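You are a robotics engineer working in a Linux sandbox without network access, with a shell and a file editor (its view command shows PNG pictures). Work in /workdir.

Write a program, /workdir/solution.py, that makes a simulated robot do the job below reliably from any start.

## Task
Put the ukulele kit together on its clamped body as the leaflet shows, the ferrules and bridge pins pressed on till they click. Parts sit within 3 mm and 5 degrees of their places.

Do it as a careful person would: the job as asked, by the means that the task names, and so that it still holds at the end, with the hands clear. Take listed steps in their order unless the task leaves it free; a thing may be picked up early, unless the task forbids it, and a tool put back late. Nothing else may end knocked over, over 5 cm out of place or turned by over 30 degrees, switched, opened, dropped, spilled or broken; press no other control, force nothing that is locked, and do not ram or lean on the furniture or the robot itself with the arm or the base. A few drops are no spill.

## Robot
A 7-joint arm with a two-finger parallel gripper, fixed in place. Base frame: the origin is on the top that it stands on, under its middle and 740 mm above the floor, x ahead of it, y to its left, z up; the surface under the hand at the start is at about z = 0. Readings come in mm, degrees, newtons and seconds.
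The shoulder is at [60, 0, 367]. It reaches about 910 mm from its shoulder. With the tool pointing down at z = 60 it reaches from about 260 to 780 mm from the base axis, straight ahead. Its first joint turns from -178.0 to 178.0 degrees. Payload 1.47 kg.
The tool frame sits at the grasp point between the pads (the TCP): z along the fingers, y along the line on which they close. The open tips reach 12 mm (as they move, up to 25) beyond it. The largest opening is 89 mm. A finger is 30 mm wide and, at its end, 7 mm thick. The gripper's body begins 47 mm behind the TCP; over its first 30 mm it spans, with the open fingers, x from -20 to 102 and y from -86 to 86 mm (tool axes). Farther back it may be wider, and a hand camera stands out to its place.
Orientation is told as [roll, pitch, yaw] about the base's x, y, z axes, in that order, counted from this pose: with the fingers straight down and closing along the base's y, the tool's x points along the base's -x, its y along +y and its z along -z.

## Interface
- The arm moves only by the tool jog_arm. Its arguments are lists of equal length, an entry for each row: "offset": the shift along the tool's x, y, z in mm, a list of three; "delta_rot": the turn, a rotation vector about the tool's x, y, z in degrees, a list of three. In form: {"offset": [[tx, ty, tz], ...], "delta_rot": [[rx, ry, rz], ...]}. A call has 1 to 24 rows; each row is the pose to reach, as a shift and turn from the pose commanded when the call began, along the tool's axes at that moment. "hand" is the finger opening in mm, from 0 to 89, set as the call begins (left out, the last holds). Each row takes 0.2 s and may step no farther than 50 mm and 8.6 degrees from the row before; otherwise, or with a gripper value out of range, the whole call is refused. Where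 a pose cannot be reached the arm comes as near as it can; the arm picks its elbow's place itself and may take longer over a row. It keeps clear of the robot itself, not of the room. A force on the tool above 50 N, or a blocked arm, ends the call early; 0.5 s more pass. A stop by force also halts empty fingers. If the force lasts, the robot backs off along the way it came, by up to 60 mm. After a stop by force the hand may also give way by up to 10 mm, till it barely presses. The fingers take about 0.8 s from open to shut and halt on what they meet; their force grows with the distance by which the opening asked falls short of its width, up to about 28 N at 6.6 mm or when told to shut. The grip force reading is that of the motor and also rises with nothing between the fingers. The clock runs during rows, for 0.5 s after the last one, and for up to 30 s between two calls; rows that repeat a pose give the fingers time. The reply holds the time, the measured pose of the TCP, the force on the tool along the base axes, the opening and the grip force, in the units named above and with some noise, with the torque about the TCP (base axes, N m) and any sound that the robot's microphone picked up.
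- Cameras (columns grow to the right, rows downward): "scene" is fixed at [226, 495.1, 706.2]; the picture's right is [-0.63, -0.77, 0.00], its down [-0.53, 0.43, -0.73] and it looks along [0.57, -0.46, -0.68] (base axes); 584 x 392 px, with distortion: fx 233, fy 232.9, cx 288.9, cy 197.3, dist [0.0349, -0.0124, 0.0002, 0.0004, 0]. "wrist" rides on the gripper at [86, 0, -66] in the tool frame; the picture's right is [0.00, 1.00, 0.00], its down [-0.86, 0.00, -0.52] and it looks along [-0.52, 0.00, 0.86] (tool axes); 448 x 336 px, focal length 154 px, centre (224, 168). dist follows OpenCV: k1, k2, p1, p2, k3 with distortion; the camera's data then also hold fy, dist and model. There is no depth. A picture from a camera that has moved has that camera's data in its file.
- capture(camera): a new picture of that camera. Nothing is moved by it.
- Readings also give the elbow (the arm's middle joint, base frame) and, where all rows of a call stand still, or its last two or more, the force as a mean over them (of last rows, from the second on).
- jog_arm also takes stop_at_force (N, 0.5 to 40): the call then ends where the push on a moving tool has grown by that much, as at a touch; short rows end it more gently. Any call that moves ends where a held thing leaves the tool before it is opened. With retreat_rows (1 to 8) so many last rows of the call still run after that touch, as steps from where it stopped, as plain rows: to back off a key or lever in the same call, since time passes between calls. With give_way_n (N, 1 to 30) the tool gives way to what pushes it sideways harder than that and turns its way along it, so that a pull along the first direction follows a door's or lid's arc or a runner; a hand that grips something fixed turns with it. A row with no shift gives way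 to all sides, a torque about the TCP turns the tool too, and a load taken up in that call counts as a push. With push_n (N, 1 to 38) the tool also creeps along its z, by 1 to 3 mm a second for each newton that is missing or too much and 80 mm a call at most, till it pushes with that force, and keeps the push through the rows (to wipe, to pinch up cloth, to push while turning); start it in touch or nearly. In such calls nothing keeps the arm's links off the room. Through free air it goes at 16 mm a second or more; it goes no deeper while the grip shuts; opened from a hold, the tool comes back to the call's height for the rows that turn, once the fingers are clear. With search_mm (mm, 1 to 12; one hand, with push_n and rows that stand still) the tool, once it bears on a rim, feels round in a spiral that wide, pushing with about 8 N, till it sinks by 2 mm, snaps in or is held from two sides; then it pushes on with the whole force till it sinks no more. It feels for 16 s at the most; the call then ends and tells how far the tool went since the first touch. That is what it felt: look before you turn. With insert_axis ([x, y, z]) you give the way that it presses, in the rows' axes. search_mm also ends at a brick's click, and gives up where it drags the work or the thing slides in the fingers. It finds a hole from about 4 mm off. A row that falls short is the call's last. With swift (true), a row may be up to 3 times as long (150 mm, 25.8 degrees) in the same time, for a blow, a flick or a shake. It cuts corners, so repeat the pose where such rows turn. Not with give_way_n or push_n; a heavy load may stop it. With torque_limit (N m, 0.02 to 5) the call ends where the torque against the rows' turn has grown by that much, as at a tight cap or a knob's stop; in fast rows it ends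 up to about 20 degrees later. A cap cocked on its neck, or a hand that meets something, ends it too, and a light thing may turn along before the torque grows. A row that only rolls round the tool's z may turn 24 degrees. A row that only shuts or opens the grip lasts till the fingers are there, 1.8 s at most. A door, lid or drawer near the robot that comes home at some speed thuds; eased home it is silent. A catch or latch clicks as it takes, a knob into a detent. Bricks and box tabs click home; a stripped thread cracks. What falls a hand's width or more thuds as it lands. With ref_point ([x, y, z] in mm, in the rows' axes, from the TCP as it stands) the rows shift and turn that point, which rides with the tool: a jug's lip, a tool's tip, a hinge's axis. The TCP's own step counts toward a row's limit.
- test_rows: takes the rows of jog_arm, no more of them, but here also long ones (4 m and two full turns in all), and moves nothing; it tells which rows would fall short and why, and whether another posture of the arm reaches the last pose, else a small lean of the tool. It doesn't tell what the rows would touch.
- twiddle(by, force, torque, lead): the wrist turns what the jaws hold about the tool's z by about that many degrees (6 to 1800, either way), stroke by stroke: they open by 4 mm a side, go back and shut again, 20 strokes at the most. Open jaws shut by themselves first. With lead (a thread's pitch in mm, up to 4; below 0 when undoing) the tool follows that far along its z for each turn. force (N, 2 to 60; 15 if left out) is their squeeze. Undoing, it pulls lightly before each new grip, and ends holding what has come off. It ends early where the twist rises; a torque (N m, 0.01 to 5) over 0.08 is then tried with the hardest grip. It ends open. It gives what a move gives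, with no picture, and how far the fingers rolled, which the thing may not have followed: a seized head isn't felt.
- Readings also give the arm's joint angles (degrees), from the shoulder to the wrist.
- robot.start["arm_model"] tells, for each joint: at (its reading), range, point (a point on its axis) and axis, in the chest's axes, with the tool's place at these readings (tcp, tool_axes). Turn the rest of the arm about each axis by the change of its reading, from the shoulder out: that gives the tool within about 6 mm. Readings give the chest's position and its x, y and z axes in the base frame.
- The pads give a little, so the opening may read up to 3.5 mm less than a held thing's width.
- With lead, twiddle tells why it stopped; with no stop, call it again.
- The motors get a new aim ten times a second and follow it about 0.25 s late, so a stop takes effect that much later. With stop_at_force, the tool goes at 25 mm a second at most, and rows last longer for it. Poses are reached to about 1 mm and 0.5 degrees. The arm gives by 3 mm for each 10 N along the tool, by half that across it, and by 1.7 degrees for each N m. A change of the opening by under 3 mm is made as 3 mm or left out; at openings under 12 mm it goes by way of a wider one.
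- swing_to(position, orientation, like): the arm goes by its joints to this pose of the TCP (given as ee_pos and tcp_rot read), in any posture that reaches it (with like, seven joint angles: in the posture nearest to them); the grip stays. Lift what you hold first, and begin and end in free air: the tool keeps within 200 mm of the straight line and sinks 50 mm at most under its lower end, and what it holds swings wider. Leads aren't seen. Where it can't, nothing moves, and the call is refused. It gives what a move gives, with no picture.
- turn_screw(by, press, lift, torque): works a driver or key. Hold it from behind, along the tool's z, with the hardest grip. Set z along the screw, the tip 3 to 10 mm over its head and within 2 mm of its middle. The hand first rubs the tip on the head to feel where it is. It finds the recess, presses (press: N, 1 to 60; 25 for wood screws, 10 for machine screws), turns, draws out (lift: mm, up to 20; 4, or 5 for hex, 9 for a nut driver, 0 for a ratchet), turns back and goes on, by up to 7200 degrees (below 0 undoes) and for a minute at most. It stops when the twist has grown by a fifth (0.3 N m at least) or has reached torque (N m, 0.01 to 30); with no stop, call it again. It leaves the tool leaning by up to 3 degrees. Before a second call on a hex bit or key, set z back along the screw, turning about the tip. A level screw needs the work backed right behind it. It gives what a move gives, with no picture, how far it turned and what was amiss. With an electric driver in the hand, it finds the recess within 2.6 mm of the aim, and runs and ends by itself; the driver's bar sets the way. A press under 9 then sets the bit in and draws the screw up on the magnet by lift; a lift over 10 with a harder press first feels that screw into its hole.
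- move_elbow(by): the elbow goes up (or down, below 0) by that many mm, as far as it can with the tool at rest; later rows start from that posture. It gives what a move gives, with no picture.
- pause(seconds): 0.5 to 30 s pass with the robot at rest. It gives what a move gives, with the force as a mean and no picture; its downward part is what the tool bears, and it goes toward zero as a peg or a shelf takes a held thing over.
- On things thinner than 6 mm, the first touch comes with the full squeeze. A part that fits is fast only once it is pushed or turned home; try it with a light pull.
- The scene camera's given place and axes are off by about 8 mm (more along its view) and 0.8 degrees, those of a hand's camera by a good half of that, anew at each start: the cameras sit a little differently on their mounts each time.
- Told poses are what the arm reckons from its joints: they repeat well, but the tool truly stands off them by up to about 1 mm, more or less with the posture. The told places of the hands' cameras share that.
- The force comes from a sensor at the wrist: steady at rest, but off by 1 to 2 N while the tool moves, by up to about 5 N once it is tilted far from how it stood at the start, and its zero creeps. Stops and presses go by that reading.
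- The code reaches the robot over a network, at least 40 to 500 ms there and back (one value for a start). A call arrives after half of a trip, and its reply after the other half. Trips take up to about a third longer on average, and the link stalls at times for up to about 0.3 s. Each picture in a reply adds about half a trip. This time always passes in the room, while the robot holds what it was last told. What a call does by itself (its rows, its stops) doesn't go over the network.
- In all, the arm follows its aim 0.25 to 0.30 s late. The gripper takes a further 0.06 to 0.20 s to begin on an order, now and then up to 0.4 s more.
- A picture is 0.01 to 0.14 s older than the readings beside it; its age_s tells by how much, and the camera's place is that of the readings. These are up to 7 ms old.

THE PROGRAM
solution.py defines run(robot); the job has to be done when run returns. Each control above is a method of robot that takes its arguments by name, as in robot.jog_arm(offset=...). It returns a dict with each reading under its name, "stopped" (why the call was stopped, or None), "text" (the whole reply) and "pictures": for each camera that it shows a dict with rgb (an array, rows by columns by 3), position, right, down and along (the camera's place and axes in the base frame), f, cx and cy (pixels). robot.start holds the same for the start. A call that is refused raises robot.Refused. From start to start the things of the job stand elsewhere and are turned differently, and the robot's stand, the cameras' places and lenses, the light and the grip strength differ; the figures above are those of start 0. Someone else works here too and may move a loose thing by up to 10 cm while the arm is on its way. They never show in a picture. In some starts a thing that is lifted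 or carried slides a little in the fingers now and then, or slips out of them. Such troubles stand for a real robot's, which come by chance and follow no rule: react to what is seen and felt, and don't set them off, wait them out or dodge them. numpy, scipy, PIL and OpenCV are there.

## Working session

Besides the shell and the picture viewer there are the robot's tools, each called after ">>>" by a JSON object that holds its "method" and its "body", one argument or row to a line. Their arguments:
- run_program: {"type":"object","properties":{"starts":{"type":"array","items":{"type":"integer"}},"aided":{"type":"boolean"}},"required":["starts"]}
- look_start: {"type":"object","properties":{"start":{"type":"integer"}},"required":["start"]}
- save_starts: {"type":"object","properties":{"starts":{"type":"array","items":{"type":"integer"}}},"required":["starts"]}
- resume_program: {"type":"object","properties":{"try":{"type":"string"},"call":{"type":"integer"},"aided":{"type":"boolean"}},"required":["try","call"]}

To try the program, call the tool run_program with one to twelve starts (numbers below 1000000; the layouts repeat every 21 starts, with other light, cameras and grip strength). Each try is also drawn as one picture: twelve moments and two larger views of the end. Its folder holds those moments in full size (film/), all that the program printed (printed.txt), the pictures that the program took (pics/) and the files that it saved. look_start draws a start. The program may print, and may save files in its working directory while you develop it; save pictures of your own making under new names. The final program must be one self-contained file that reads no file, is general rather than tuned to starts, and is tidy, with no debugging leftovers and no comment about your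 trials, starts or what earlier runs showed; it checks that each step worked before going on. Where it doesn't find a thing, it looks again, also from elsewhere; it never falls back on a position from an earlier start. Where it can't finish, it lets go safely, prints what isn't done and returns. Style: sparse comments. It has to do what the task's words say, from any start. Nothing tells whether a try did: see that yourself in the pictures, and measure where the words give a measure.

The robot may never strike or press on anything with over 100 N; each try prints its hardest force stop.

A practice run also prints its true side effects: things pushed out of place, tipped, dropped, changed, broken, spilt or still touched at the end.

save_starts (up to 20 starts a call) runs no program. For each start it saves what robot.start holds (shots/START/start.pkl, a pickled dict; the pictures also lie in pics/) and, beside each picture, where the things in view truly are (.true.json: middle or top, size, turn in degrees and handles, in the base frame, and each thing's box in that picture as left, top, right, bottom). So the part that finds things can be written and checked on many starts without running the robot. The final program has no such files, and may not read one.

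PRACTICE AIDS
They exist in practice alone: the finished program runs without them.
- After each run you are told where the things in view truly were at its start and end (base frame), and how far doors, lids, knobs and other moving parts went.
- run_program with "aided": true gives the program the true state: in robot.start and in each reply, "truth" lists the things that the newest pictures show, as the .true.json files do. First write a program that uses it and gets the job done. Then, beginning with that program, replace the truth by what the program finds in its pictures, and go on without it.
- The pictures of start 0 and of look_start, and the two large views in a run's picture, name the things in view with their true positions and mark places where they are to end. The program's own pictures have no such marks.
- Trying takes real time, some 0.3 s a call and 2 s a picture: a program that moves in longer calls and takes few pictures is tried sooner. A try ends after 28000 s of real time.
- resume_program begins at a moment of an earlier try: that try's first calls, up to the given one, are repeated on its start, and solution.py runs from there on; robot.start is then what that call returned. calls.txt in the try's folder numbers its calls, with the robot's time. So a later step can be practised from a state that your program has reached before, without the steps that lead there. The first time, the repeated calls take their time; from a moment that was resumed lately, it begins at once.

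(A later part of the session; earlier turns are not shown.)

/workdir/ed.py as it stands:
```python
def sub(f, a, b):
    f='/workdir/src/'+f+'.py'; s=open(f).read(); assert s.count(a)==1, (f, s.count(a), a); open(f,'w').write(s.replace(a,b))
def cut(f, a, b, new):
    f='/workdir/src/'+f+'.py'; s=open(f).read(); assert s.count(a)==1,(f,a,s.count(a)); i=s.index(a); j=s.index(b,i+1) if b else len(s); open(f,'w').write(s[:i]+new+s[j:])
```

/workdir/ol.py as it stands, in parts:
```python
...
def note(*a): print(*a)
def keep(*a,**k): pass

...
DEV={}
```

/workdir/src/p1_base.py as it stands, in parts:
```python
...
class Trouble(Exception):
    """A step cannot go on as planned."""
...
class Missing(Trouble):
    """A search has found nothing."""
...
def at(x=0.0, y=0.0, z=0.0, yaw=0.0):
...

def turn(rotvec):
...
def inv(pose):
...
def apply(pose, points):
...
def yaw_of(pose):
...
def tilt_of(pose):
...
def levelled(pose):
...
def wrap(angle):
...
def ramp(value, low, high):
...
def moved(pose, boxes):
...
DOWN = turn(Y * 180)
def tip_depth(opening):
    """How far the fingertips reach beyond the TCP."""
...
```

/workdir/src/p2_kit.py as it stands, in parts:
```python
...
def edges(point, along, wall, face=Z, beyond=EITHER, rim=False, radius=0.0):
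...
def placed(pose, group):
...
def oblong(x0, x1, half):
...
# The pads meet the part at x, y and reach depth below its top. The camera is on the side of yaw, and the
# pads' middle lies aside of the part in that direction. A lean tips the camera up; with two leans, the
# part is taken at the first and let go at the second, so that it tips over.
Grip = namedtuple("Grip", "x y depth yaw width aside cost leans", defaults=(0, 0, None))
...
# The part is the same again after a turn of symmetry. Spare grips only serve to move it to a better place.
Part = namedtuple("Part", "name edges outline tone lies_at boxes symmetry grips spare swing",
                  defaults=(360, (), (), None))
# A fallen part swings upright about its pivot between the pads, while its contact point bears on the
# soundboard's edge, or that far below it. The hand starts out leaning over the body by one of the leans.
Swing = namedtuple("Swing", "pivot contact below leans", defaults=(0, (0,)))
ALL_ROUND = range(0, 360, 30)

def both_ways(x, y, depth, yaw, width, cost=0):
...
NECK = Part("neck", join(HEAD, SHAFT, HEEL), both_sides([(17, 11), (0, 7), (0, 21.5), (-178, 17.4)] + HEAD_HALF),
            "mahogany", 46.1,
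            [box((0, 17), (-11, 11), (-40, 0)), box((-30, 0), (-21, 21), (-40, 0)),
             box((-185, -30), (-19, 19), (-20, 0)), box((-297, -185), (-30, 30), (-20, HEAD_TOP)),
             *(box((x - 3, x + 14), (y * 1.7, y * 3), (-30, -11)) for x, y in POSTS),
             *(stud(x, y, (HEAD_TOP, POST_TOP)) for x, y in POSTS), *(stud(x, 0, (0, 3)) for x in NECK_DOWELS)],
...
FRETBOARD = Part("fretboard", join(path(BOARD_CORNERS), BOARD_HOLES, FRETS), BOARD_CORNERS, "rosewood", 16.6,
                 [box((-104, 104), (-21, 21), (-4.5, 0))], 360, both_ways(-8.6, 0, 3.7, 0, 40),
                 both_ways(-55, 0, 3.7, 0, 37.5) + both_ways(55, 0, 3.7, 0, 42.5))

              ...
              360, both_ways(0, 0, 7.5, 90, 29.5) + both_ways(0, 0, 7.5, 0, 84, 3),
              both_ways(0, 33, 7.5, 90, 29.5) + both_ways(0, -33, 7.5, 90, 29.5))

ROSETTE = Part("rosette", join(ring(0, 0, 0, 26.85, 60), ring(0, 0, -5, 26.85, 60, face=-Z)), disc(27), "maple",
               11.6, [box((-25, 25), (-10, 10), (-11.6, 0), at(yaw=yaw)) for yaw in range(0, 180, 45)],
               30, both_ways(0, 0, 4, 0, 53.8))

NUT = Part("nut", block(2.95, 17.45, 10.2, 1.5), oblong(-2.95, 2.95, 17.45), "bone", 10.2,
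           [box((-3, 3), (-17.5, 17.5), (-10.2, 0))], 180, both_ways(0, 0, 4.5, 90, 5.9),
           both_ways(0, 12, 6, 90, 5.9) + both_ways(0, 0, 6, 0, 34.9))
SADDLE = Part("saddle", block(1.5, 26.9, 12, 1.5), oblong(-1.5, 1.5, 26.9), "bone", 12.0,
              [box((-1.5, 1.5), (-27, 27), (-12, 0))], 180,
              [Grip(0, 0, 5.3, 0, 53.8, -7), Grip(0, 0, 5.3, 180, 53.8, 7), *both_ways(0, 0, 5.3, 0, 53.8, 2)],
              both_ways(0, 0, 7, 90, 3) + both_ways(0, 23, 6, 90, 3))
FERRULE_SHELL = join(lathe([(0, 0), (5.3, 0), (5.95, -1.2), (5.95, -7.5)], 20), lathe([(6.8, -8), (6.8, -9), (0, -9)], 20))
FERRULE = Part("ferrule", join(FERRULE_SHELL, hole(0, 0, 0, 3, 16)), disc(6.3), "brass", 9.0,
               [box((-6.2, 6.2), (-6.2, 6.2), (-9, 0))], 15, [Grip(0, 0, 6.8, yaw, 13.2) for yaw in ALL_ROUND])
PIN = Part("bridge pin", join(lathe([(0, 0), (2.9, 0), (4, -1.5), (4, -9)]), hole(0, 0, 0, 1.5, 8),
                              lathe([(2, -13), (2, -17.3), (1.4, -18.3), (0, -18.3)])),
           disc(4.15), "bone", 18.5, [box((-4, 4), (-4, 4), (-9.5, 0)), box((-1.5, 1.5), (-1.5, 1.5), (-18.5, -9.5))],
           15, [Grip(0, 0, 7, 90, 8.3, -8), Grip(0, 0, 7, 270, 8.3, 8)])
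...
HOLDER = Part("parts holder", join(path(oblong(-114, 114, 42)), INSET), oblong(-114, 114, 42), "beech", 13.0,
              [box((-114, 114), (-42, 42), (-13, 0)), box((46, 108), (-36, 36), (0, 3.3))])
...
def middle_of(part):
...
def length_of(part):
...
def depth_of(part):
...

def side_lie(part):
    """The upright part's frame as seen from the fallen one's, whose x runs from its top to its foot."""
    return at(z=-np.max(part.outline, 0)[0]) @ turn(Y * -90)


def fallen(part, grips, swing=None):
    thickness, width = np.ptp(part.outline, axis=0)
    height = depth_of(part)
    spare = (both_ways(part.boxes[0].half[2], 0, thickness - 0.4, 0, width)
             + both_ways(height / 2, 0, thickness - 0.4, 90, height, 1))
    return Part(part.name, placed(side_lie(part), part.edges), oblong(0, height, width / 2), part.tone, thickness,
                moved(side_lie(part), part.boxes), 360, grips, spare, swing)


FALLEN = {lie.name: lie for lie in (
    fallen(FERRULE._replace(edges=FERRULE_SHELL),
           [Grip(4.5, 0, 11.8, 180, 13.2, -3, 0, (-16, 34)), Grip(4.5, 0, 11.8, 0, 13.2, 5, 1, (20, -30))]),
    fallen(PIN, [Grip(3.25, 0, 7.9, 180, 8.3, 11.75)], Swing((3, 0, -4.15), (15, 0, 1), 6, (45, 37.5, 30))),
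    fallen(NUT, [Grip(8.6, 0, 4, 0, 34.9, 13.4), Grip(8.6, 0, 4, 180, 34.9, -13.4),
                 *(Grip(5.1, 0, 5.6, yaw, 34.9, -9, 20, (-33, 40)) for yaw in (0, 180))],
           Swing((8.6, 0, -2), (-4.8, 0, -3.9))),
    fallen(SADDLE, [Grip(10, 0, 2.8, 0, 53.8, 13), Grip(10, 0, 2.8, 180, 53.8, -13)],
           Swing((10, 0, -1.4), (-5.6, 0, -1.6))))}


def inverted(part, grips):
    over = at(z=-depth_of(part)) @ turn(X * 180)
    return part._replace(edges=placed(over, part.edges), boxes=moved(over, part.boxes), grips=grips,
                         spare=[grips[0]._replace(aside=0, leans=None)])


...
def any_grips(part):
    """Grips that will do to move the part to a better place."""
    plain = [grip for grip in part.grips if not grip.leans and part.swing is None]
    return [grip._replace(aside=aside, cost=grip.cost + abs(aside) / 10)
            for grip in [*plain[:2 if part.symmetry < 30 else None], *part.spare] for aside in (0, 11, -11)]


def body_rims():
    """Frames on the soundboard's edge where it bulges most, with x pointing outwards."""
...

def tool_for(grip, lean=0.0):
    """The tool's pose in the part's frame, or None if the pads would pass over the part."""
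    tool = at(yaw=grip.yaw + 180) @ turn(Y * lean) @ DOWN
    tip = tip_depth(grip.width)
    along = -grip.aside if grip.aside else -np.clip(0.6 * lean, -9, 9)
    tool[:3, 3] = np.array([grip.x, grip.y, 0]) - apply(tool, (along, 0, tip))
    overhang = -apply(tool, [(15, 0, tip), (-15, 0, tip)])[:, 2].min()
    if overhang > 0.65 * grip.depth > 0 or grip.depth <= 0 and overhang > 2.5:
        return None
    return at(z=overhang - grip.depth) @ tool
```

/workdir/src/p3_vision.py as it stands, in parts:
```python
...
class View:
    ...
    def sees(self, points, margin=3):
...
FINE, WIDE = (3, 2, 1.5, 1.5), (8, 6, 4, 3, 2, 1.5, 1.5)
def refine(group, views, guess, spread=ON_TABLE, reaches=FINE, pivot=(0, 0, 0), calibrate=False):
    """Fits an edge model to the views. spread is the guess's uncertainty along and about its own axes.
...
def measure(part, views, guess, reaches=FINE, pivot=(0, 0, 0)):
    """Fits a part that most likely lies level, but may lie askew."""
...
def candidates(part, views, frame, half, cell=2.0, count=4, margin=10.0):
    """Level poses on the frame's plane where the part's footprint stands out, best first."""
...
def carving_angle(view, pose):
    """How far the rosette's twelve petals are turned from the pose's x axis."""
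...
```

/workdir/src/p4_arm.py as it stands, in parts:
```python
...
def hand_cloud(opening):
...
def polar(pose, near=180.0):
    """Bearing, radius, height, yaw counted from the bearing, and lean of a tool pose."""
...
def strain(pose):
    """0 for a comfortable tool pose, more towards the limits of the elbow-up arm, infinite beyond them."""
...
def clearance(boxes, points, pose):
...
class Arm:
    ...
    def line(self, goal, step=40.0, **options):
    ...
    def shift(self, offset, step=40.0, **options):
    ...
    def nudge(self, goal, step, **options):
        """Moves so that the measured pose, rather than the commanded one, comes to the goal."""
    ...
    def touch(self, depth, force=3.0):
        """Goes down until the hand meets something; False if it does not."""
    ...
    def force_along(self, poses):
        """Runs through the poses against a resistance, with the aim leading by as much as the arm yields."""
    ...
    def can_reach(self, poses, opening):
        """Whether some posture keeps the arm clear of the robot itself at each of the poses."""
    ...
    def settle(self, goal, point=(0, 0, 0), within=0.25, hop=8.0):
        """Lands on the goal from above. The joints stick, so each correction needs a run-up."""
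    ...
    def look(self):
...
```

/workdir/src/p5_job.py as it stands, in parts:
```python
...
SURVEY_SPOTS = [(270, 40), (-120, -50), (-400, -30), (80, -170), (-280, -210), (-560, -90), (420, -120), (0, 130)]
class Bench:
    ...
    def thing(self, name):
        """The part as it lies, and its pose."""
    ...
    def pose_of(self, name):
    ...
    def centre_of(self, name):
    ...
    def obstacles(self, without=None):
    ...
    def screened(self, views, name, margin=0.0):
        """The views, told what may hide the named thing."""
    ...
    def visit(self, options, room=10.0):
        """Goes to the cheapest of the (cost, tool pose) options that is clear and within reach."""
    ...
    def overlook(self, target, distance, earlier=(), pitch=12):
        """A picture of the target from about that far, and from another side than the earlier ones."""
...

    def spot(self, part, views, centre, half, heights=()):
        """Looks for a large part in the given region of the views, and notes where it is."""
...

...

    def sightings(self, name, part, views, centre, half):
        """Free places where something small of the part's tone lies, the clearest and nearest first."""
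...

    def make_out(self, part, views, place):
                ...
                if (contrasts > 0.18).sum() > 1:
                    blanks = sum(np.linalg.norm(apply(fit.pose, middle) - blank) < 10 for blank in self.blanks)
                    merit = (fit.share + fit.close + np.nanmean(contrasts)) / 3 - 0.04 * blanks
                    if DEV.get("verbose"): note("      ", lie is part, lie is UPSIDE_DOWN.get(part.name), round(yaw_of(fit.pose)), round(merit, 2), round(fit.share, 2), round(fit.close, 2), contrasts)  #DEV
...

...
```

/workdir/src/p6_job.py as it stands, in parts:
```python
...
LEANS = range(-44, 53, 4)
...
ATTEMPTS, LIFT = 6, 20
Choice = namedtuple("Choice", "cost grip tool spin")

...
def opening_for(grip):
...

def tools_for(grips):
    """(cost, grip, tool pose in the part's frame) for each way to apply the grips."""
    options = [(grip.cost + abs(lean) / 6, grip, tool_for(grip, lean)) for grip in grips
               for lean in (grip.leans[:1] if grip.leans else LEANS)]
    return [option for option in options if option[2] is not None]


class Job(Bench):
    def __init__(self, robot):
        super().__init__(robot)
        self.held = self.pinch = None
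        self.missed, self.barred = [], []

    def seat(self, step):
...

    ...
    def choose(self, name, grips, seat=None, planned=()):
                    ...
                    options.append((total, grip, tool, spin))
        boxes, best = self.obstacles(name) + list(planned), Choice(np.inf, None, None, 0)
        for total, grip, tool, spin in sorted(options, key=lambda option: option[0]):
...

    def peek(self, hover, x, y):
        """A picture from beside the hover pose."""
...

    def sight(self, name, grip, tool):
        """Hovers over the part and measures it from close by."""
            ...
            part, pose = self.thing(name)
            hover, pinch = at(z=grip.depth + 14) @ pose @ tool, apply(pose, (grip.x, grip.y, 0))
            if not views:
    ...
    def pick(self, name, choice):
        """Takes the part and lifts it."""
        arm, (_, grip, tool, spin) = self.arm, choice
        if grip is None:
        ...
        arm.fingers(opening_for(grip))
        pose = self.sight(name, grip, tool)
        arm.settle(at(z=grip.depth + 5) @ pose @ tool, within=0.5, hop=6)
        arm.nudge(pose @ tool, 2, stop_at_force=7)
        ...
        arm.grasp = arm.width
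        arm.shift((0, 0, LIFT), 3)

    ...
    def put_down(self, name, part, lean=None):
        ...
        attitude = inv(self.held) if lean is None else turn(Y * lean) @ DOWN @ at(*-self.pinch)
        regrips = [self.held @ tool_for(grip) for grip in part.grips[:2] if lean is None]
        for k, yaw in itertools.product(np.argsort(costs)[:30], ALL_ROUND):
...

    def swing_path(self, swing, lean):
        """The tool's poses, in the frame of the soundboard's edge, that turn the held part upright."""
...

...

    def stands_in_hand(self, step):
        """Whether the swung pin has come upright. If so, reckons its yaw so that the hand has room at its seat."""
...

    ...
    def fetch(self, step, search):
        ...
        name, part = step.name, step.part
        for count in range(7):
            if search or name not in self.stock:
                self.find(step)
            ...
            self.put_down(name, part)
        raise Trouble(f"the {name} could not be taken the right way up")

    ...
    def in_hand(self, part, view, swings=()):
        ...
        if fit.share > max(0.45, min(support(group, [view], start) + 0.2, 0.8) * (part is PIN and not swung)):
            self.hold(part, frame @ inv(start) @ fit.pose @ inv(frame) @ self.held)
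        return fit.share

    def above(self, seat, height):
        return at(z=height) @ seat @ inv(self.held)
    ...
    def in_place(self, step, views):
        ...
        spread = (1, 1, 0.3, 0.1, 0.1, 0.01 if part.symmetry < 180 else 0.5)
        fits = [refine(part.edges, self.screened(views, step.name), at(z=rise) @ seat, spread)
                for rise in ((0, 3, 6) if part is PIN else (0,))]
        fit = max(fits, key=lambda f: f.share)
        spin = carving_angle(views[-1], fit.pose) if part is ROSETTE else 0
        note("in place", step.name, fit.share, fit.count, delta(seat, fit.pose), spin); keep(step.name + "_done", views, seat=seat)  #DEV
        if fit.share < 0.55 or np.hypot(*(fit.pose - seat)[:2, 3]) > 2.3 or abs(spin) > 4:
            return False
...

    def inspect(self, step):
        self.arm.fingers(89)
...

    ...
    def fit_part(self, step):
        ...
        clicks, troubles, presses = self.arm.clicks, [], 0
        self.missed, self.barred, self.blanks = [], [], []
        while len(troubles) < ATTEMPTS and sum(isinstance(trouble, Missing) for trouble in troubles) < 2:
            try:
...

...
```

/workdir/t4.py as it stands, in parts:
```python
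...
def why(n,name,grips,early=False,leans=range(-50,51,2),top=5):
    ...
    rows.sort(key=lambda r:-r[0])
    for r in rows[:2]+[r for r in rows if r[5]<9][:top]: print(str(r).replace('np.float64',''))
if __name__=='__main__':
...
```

```bash
cd /workdir
cat > e1.py <<'EOF'
from ed import *
# grips
sub('p2_kit','''both_ways(-8.6, 0, 3.7, 0, 40),
                 both_ways(-55, 0, 3.7, 0, 37.5) + both_ways(55, 0, 3.7, 0, 42.5))''','''both_ways(-8.6, 0, 4.7, 0, 40),
                 both_ways(-55, 0, 4.7, 0, 37.5) + both_ways(55, 0, 4.7, 0, 42.5))''')
sub('p2_kit','both_ways(0, 33, 7.5, 90, 29.5) + both_ways(0, -33, 7.5, 90, 29.5))','both_ways(0, 36, 8, 90, 29.5) + both_ways(0, -36, 8, 90, 29.5))')
sub('p2_kit','30, both_ways(0, 0, 4, 0, 53.8))','30, both_ways(0, 0, 5.2, 0, 53.8))')
sub('p2_kit','both_ways(0, 0, 4.5, 90, 5.9),','both_ways(0, 0, 5.2, 90, 5.9),')
sub('p2_kit','[Grip(0, 0, 5.3, 0, 53.8, -7), Grip(0, 0, 5.3, 180, 53.8, 7), *both_ways(0, 0, 5.3, 0, 53.8, 2)]','[Grip(0, 0, 6.3, 0, 53.8, -7), Grip(0, 0, 6.3, 180, 53.8, 7), *both_ways(0, 0, 6.3, 0, 53.8, 2)]')
cut('p2_kit','def side_lie(part):','def inverted(','''def side_lie(part):
    """The upright part's frame as seen from the fallen one's, whose x runs from its top to its foot."""
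    return at(-depth_of(part) / 2, 0, -np.max(part.outline, 0)[0]) @ turn(Y * -90)


def fallen(part, grips):
    thickness, width = np.ptp(part.outline, axis=0)
    height, boxes = depth_of(part), moved(side_lie(part), part.boxes)
    spare = (both_ways(boxes[0].pose[0, 3], 0, thickness - 0.4, 0, width)
             + both_ways(0, 0, thickness - 0.4, 90, height, 1))
    return Part(part.name, placed(side_lie(part), part.edges), oblong(-height / 2, height / 2, width / 2), part.tone,
                thickness, boxes, 180 if part.symmetry == 180 else 360, grips, spare)


def corner_grips(x, depth, width):
    return [Grip(x, 0, depth, 0, width, 15, cost, (lean,)) for cost, lean in ((-8, 52), (-5, 46), (-2, 40))]


FALLEN = {lie.name: lie for lie in (
    fallen(FERRULE._replace(edges=FERRULE_SHELL),
           [Grip(0, 0, 11.8, 180, 13.2, -3, 0, (-16, 34)), Grip(0, 0, 11.8, 0, 13.2, 5, 1, (20, -30))]),
    fallen(PIN, [Grip(-6, 0, 7.9, 180, 8.3, 11.75)]),
    fallen(NUT, corner_grips(-2.6, 5.7, 34.9)),
    fallen(SADDLE, corner_grips(-3, 2.9, 53.8)))}
# A fallen pin swings upright about this point between the pads, while its shank bears on the body's side.
PIN_PIVOT, PIN_CONTACT = np.array([-6.25, 0, -4.15]), np.array([15, 0, 1])


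''')
cut('p2_kit','# A fallen part swings upright','ALL_ROUND =','')
sub('p2_kit','''"name edges outline tone lies_at boxes symmetry grips spare swing",
                  defaults=(360, (), (), None))''','''"name edges outline tone lies_at boxes symmetry grips spare", defaults=(360, (), ()))''')
sub('p2_kit','''A lean tips the camera up; with two leans, the
# part is taken at the first and let go at the second, so that it tips over.''','''A lean tips the camera up. If leans are
# given, the part is taken at the first; at a second it is let go, so that it tips over.''')
sub('p2_kit','''    plain = [grip for grip in part.grips if not grip.leans and part.swing is None]
''','''    plain = [] if part is FALLEN.get(part.name) else [grip for grip in part.grips if not grip.leans]
''')
cut('p2_kit','def tool_for(',None,'''def tool_for(grip, lean=0.0):
    """The tool's pose in the part's frame, and how far the pads' lower corner lies below the pinch."""
    tool = at(yaw=grip.yaw + 180) @ turn(Y * lean) @ DOWN
    tip = tip_depth(grip.width)
    along = -grip.aside if grip.aside else -np.clip(0.8 * lean, -10, 10)
    tool[:3, 3] = np.array([grip.x, grip.y, 0]) - apply(tool, (along, 0, tip))
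    overhang = -apply(tool, [(15, 0, tip), (-15, 0, tip)])[:, 2].min()
    return at(z=overhang - grip.depth) @ tool, overhang


''')
cut('p6_job','def tools_for(','class Job','''def tools_for(grips):
    """(cost, grip, tool pose in the part's frame) for each way to apply the grips. A shallow bite slips off."""
    options = []
    for grip in grips:
        for lean in grip.leans[:1] if grip.leans else LEANS:
            tool, overhang = tool_for(grip, lean)
            if overhang <= (0.6 * grip.depth if grip.depth > 0 else 2.5):
                shallow = np.clip(overhang + 3.8 - grip.depth, 0, overhang) * (grip.depth > 0)
                options.append((grip.cost + abs(lean) / 6 + 2 * shallow, grip, tool))
    return options


''')
sub('p6_job','self.held @ tool_for(grip) for grip','self.held @ tool_for(grip)[0] for grip')

# slanted approach
sub('p6_job','"cost grip tool spin")','"cost grip tool spin way")')
cut('p6_job','''        boxes, best = self.obstacles(name) + list''','''    def peek(''','''        boxes, best = self.obstacles(name) + list(planned), Choice(np.inf, None, None, 0, Z)
        for total, grip, tool, spin in sorted(options, key=lambda option: option[0]):
            if total >= best.cost:
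                break
            hand, pick = hand_cloud(opening_for(grip)), pose @ at(yaw=spin) @ tool
            slanted = name not in self.stock and pick[2, 2] > -0.87
            for way in [Z] + [pick[:3, 2] / pick[2, 2]] * int(slanted):
                ends = [at(*3 * way) @ pick, at(*LIFT * way) @ pick] + ([] if seat is None else [at(z=3) @ seat @ tool])
                if all(clearance(boxes, hand, end) > 1.2 for end in ends):
                    room = min(clearance(boxes, hand[hand[:, 2] < -25], end) for end in ends)
                    cost = total + 12 * ramp(room, 12, 3)
                    if room > 3 and cost < best.cost and self.arm.can_reach([pick, ends[1]], opening_for(grip)):
                        best = Choice(cost, grip, tool, spin, way)
        if best.grip: note("choose", round(best[0], 2), tuple(best.grip), best.spin, polar(pose @ at(yaw=best.spin) @ best.tool).round(), seat is None or polar(seat @ best.tool).round(), "" if best.way is Z else "slant")  #DEV
        return best

''')
sub('p6_job','def sight(self, name, grip, tool):','def sight(self, name, grip, tool, way):')
sub('p6_job','hover, pinch = at(z=grip.depth + 14) @ pose @ tool,','hover, pinch = at(*(grip.depth + 14) * way) @ pose @ tool,')
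sub('p6_job','arm, (_, grip, tool, spin) = self.arm, choice','arm, (_, grip, tool, spin, way) = self.arm, choice')
sub('p6_job','''        pose = self.sight(name, grip, tool)
        arm.settle(at(z=grip.depth + 5) @ pose @ tool,''','''        pose = self.sight(name, grip, tool, way)
        arm.settle(at(*(grip.depth + 5) * way) @ pose @ tool,''')
sub('p6_job','arm.shift((0, 0, LIFT), 3)','arm.shift(LIFT * way, 3)')

# standing up
cut('p6_job','''    def swing_path(self''','''    def stands_in_hand(''','''    def stand_on_rim(self, name, part):
        """Stands the held part at the soundboard's edge, where the leaning fingers have room below it."""
        arm = self.arm
        self.hold(part, self.held @ side_lie(part))
        below = depth_of(part) + apply(inv(self.held), (-15, 0, tip_depth(arm.width)))[2]
        inset = below / np.tan(np.radians(tilt_of(self.held @ DOWN))) - np.max(part.outline, 0)[0] - 1.5
        places = self.body @ np.array(body_rims()) @ at(-inset, 0, depth_of(part))
        hovers = [self.above(place, 22) for place in places]
        others, points = self.obstacles("body"), self.points()
        if not self.visit([(strain(at(z=-22) @ hover), hover) for hover in hovers
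                           if clearance(others, points, at(z=-22) @ hover) > 5], 3):
            raise Trouble(f"there is no room to stand the {name} up")
        arm.settle(at(z=-18) @ arm.aim, self.held[:3, 3], 0.4)
        keep("fold1" + part.name, [arm.look()], held=self.held)  #DEV
        arm.touch(9, 2)
        pose = levelled(arm.pose @ self.held)
        note("stand", inset, polar(arm.pose).round(), pose[2, 3] - places[0][2, 3], arm.force)  #DEV
        self.release()
        self.where[name] = part, at(*pose[:2, 3], places[0][2, 3], yaw_of(pose))

    def swing_path(self, lean):
        """The tool's poses, in the frame of the soundboard's edge, that turn the held pin upright."""
        stages = [(angle, lean) for angle in np.arange(lean, 90.1, 7.5)]
        stages += [(90, less) for less in np.arange(lean - 7.5, -0.1, -7.5)]
        grasp = inv(self.held @ at(*PIN_PIVOT))
        path = [at(yaw=180) @ at(*-apply(turn(Y * angle), PIN_CONTACT) - 6 * Z) @ turn(Y * lean) @ grasp
                for angle, lean in stages]
        return path + [at(-1) @ path[-1]]

    def swing_upright(self):
        """Bears the held pin against the side of the clamped body, so that it turns between the pads."""
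        arm, pivot = self.arm, self.held @ at(*PIN_PIVOT)
        others, points = self.obstacles("body"), self.points()
        for lean in (45, 37.5, 30):
            path = self.swing_path(lean)
            hover = at(2.5, 0, 14) @ path[0]
            rims = [(max(strain(rim @ pose) for pose in path[::3]), rim) for rim in self.body @ np.array(body_rims())]
            if self.visit([(cost, rim @ hover) for cost, rim in rims if cost < np.inf
                           and all(clearance(others, points, rim @ pose) > 5 for pose in path[::3])], 3):
                break
        else:
            raise Trouble("there is no room to turn the pin upright")
        rim = arm.aim @ inv(hover)
        arm.settle(rim @ hover, hop=5)
        arm.nudge(rim @ at(2.5) @ path[0], 2)
        note("fold", lean, polar(arm.pose).round(), arm.reading["joint angles"], arm.force, rim[:3, 0])  #DEV
        arm.force_along([rim @ pose for pose in path])
        self.hold(PIN, pivot @ turn(Y * 90) @ at(*-PIN_PIVOT) @ side_lie(PIN))
        self.pinch = pivot[:3, 3]
        arm.line(rim @ at(5) @ path[-1], 2)
        arm.shift((0, 0, 22), 4)
        arm.shift(-9 * rim[:3, 0])

''')
cut('p6_job','''        for count in range(7):
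            if search or name''','''        raise Trouble(f"the {name} could not be taken''','''        search = search or name not in self.stock or HOLDER.name not in self.where
        for count in range(7):
            if search:
                self.find(step)
            lie, search = self.thing(name)[0], True
            choice = self.choose(name, lie.grips, self.seat(step) if lie is part else None)
            if choice.cost > (1e3 if count else 8):
                spare = self.choose(name, any_grips(lie))
                if spare.cost + 4 < choice.cost:
                    self.pick(name, spare)
                    self.put_down(name, lie)
                    continue
            self.pick(name, choice)
            if lie is part:
                return
            if part in (NUT, SADDLE):
                self.stand_on_rim(name, part)
                search = False
            elif choice.grip.leans:
                self.put_down(name, lie, choice.grip.leans[1])
            else:
                self.swing_upright()
                if self.stands_in_hand(step):
                    return
                self.put_down(name, part)
''')
sub('p6_job','if part in (NUT, SADDLE):','if part is NUT or part is SADDLE:')

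# rosette
sub('p6_job','''            self.hold(part, frame @ inv(start) @ fit.pose @ inv(frame) @ self.held)
''','''            self.hold(part, frame @ inv(start) @ fit.pose @ inv(frame) @ self.held)
            if part is ROSETTE:
                self.hold(part, self.held @ at(yaw=carving_angle(view, view.tool @ self.held)))
''')
cut('p6_job','''        if fit.share < 0.55 or np.hypot(*(fit.pose - seat)''','''    def inspect(''','''        if fit.share < 0.55:
            return False
        fits = np.hypot(*(fit.pose - seat)[:2, 3]) < 2.3 and abs(spin + wrap(yaw_of(fit.pose) - yaw_of(seat))) < 3.5
        yaw = yaw_of(seat if part is NECK else fit.pose) + spin
        self.where[step.name] = part, seat if step.clicks and fits else at(*fit.pose[:3, 3], yaw)
        return fits

''')
sub('p6_job','''        fits = [refine(part.edges, self.screened(views, step.name), at(z=rise) @ seat, spread)
                for rise in ((0, 3, 6) if part is PIN else (0,))]
        fit = max(fits, key=lambda f: f.share)
''','''        fit = max((refine(part.edges, self.screened(views, step.name), at(z=rise) @ seat, spread)
                   for rise in ((0, 3, 6) if part is PIN else (0,))), key=lambda other: other.share)
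''')

# two-tier spotting
cut('p5_job','''    def spot(self''','''    def sightings(''','''    def spot(self, part, views, centre, half, heights):
        """Looks for a large part in that region of the views. Notes where it is, or a hunch if in doubt."""
        middle, best = middle_of(part), (0, None)
        for height in heights:
            frame = at(*centre[:2], height, yaw_of(self.body))
            for score, pose in candidates(part, self.screened(views, part.name), frame, half):
                seeing = [v for v in views if v.sees(apply(pose, part.edges["point"])).mean() > 0.4]
                seeing = sorted(seeing, key=lambda v: -np.linalg.norm(v.pose[:3, 3] - pose[:3, 3]))
                if score < 0.25 or not seeing:
                    continue
                for flip, slide in itertools.product((0, 180), (0, -4, 4) if part is FRETBOARD else (0,)):
                    guess = pose @ at(*middle, flip) @ at(*(slide * X - middle))
                    fit = measure(part, seeing if len(heights) > 1 else seeing[-1:], guess, (5, 4) + FINE, middle)
                    if fit.share > 0.6 and score + fit.share > best[0]:
                        spin = carving_angle(seeing[-1], fit.pose) if part is ROSETTE else 0
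                        best = score + fit.share, fit.pose @ at(yaw=spin)
            if best[0] > 1.55:
                break
        note("spot", part.name, best[0] and (round(best[0], 2), best[1][:3, 3], round(yaw_of(best[1])), round(tilt_of(best[1]))))  #DEV
        if best[0] > 1.3:
            self.where[part.name] = part, best[1]
        elif best[0]:
            self.hunches.append(best)
        return best[0] > 1.3

    def survey(self, parts):
        """Looks over the table, from more places while something is missing."""
        views, centre = [], apply(self.body, (-80, 0, 0))
        for count, (x, y) in enumerate(SURVEY_SPOTS):
            views += self.overlook(apply(self.body, (x, y, -65)), 360)
            if count >= 2:
                parts = [part for part in parts if not self.spot(part, views, centre, (640, 400), [part.lies_at])]
                if not parts:
                    return True
        return False

    def look_near(self, part, centre, height):
        """Looks for a large part round the centre: at that height first, and then on anything."""
        distance = 230 + length_of(part) / 5
        heights = [height] + [level + depth_of(part) for level in (0, 13, 65.7)]
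        views = self.overlook(centre, distance)
        if views and self.spot(part, views, centre, (140, 140), [height]) and tilt_of(self.pose_of(part.name)) < 1:
            return True
        for further in (0, 90):
            views += self.overlook(centre, distance + further, views)
            keep("large" + part.name, views, centre=centre)  #DEV
            if views and self.spot(part, views, centre, (140 + further,) * 2, heights):
                return True
        return False

    def find_large(self, part):
        """Looks for the part where it was last, and then all over."""
        name, height, self.hunches = part.name, part.lies_at, []
        if name in self.where:
            self.trail[name].append(self.centre_of(name))
            height = self.pose_of(name)[2, 3]
        if self.trail[name] and self.look_near(part, self.trail[name][-1], height):
            return
        if self.survey([part]) and self.look_near(part, self.centre_of(name), part.lies_at):
            return
        hunches = [(merit - 0.15 * self.blanks_at(apply(pose, middle_of(part)), 40), pose) for merit, pose in self.hunches]
        merit, pose = max(hunches, key=lambda hunch: hunch[0], default=(0, None))
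        if merit < 0.9:
            raise Missing(f"the {name} was not found")
        self.where[name] = part, pose

    def blanks_at(self, place, within):
        return sum(np.linalg.norm(place - blank) < within for blank in self.blanks)

''')
sub('p5_job','''                    blanks = sum(np.linalg.norm(apply(fit.pose, middle) - blank) < 10 for blank in self.blanks)
''','''                    blanks = self.blanks_at(apply(fit.pose, middle), 10)
''')
sub('p5_job','''        self.blanks = []
''','''        self.blanks, self.hunches = [], []
''')
EOF
python3 e1.py && python3 t3.py 2>&1 | sed 's/np.float64//g; s/array//g; s/  */ /g' | cut -c1-150 | head -12; python3 t5.py
```

```text
make out [ 182.63 -365.78 4. ] 0.8605416180175028 (False, False, ([ 185.95, -342.19, 3.01]), -4) None
make out [ 124.93 -343.71 4. ] 0.8110498322380914 (False, False, ([ 130.07, -342.82, 8.15]), 4) None
make out [166.89 564.26 4. ] 0.7497459601306314 (False, False, ([165.92, 561.35, 8.15]), -143) None
[50.0, -370.0, 5.0] 0 make out [ 51. -369. 4.] 0.622681316831943 (True, False, ([ 49.58, -369.79, 9. ]), 15) None
[165.0, -370.0, 6.0] 90 make out [ 166. -369. 4.] 0.6362022767222024 (False, False, ([ 165.29, -369.97, 12.5 ]), 155) None
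[324.0, -412.0, 6.0] 90 make out [ 325. -411. 4.] 0.5720981829534701 (False, False, ([ 324.21, -412.66, 12.5 ]), 158) None
[265.0, 679.0, 5.0] 180 make out [266. 680. 4.] 0.7373823270653234 (False, True, ([264.51, 679.96, 9. ]), -47) None
[241.0, -260.0, 5.0] 0 make out [ 242. -259. 4.] 0.7403753525731521 (True, False, ([ 241.1 , -259.98, 9. ]), 16) None
[366.0, -304.0, 6.0] 90 make out [ 367. -303. 4.] 0.6439614184503633 (False, False, ([ 366.13, -303.06, 12.5 ]), 144) None
[237.0, -324.0, 3.0] 90 make out [ 238. -323. 4.] 0 None None
[359.0, -378.0, 6.0] 0 make out [ 360. -377. 4.] 0.848502569780575 (True, False, ([ 358.91, -378.61, 12. ]), 141) None
false ones
 0  0.3  0.0  0.0  0.0  0.0  0.8  0.4  0.1  0.1  0.0  0.0  0.4  0.3  0.3
 1  1.7  0.0  0.0  0.0  0.0  1.8  0.4  0.0  0.0  0.3  0.7  0.7  1.3  0.3
 2  1.1  0.2  0.0  0.0  0.0  0.0  0.4  0.0  0.0  0.7  0.5  1.5  0.7  2.6
 3  0.1  0.0  0.0  0.0  0.0 8.9/8.9  0.4  0.0  0.1  0.0  0.0  0.2  0.7  0.2
 4  1.0  0.5  0.0  0.0  0.0  0.0  0.4  0.0  0.1  0.8  0.4  1.4  0.7  0.4
 5  2.2  0.7  0.0  0.0  0.0  0.1  0.4  0.1  0.2  0.6  0.6  1.3  1.3  0.3
 6  1.4  0.0  0.0  0.0  0.0  0.0  0.4  0.0  0.1  0.4  0.1  0.7  0.7  0.3
 7  1.0  0.5  0.4  0.0  0.0  0.1  0.4  0.0  0.1  1.4  1.2  2.1  1.9  0.3
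 8  1.7  0.0  0.0  0.0  0.0  0.1  0.4  0.0  0.7  0.4  0.7  1.4  1.3  4.9
 9  0.2  0.0  0.0  0.0  0.0  0.2  0.4  0.0  0.0  0.2  0.0  0.7  0.2  0.3
10  1.0  0.0  0.0  0.0  0.0  2.3  0.4  0.0  0.0  0.5  0.0  0.7  1.3  0.3
11  6.0  1.6  1.7  2.4  2.5  0.1 14.2/7.4 10.0/7.4  0.9  0.8  0.8  0.2  0.3 inf/20.9
12  0.5  0.5  0.0  0.1  0.0  0.1  0.4  0.0  0.0  0.9  0.4  1.4  0.7  0.3
13  0.1  0.0  1.5  0.0  1.6  1.8  1.6  2.6 26.3/17.6  0.0  0.9  0.0  0.9  3.2
14  0.1  0.0  2.1  0.0  1.9  1.9  0.5  2.6 inf/inf  0.0  1.4  0.8  2.3  0.3
15  0.8  0.0  0.0  0.0  0.0  0.0  0.4  0.0  0.0  0.4  0.0  0.7  0.7  0.3
16  1.5  0.0  0.0  0.0  0.0  0.1  0.4  0.1  0.2  0.0  0.0  0.4  0.1  3.6
17  0.0  0.0  0.0  0.0  0.0  5.6  0.4  0.0  0.0  0.0  0.0  0.2  0.0  0.2
18  0.4  0.0  0.0  0.0  0.0  0.3  0.4  0.0  0.0  0.6  0.4  1.3  0.9  0.3
19  0.4  0.5  0.1  0.0  0.0  0.7  0.4  0.0  0.0  1.2  0.7  1.7  1.2  0.3
```

```bash
cd /workdir; ls; cat build.sh; wc -l src/*; cat exp3.py
```

```text
__pycache__
ba.py
body18.pkl
build.sh
dev_survey.py
dev_tail.py
e1.py
ed.py
exp1.py
exp2.py
exp3.py
exp4.py
exp5.py
f1.py
f2.py
f3.py
jig0.pkl
kin.py
lg.sh
lib0.py
lib1.py
meas.py
mont.py
neck18.pkl
off.py
ol.py
pics
res.pkl
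runs
sc.py
shots
solution.py
src
src_old1
src_old2
src_old3
start0
t1.py
t2.py
t3.py
t4.py
t5.py
t6.py
t7.py
t8.py
t9.py
t_hand.py
t_lathe.py
v
vis.py
cd /workdir
FILES="src/p1_base.py src/p2_kit.py src/p2b_steps.py src/p3_vision.py src/p4_arm.py src/p5_job.py src/p6_job.py"
if [ "$1" = final ]; then cat $FILES | grep -v '#DEV' > solution.py
else cat $FILES dev_tail.py > solution.py; echo "ONLY = [${1}]" >> solution.py; echo "${2}" >> solution.py; fi
python3 -m py_compile solution.py && wc -l solution.py
  172 src/p1_base.py
  299 src/p2_kit.py
   28 src/p2b_steps.py
  269 src/p3_vision.py
  357 src/p4_arm.py
  300 src/p5_job.py
  552 src/p6_job.py
 1977 total

def run(robot):
    job, steps = Job(robot), leaflet()
    job.prepare(steps); S = {s.name: s for s in steps}; DEV.update(job=job)
    real = Job.seat
    def seat(self, step):
        return real(self, step) if step.base in ("body",) or step.base in DONE else seat(self, S[step.base]) @ step.seat
    Job.seat = seat; DONE = []
    for name, rounds in PLAN:
        step = S[name]; note("=====", name, job.arm.reading["time_s"])
        if not rounds:
            if "pin" in name: DROPS[name] = "tumble"
            try: job.fit_part(step); DONE.append(name); print(name, "ok")
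            except Trouble as t: print(name, "FAILED", t)
            continue
        try:
            job.fetch(step, False)
            for k in range(rounds):
                DEV["round"] = k
                if k in ALT: ALT[k]()
                try: force_drop(job, name, step.part, "tumble")
                except Dropped: job.free_hand(step)
                for attempt in range(2):
                    try: job.fetch(step, False); print(name, k, "ok"); break
                    except Trouble as t: note("TROUBLE", t); print(name, k, t); job.free_hand(step)
                else: break
            if job.held is not None: job.put_down(name, step.part)
        except Trouble as t: print(name, "FAILED", t); job.free_hand(step)
ALT = {}
```

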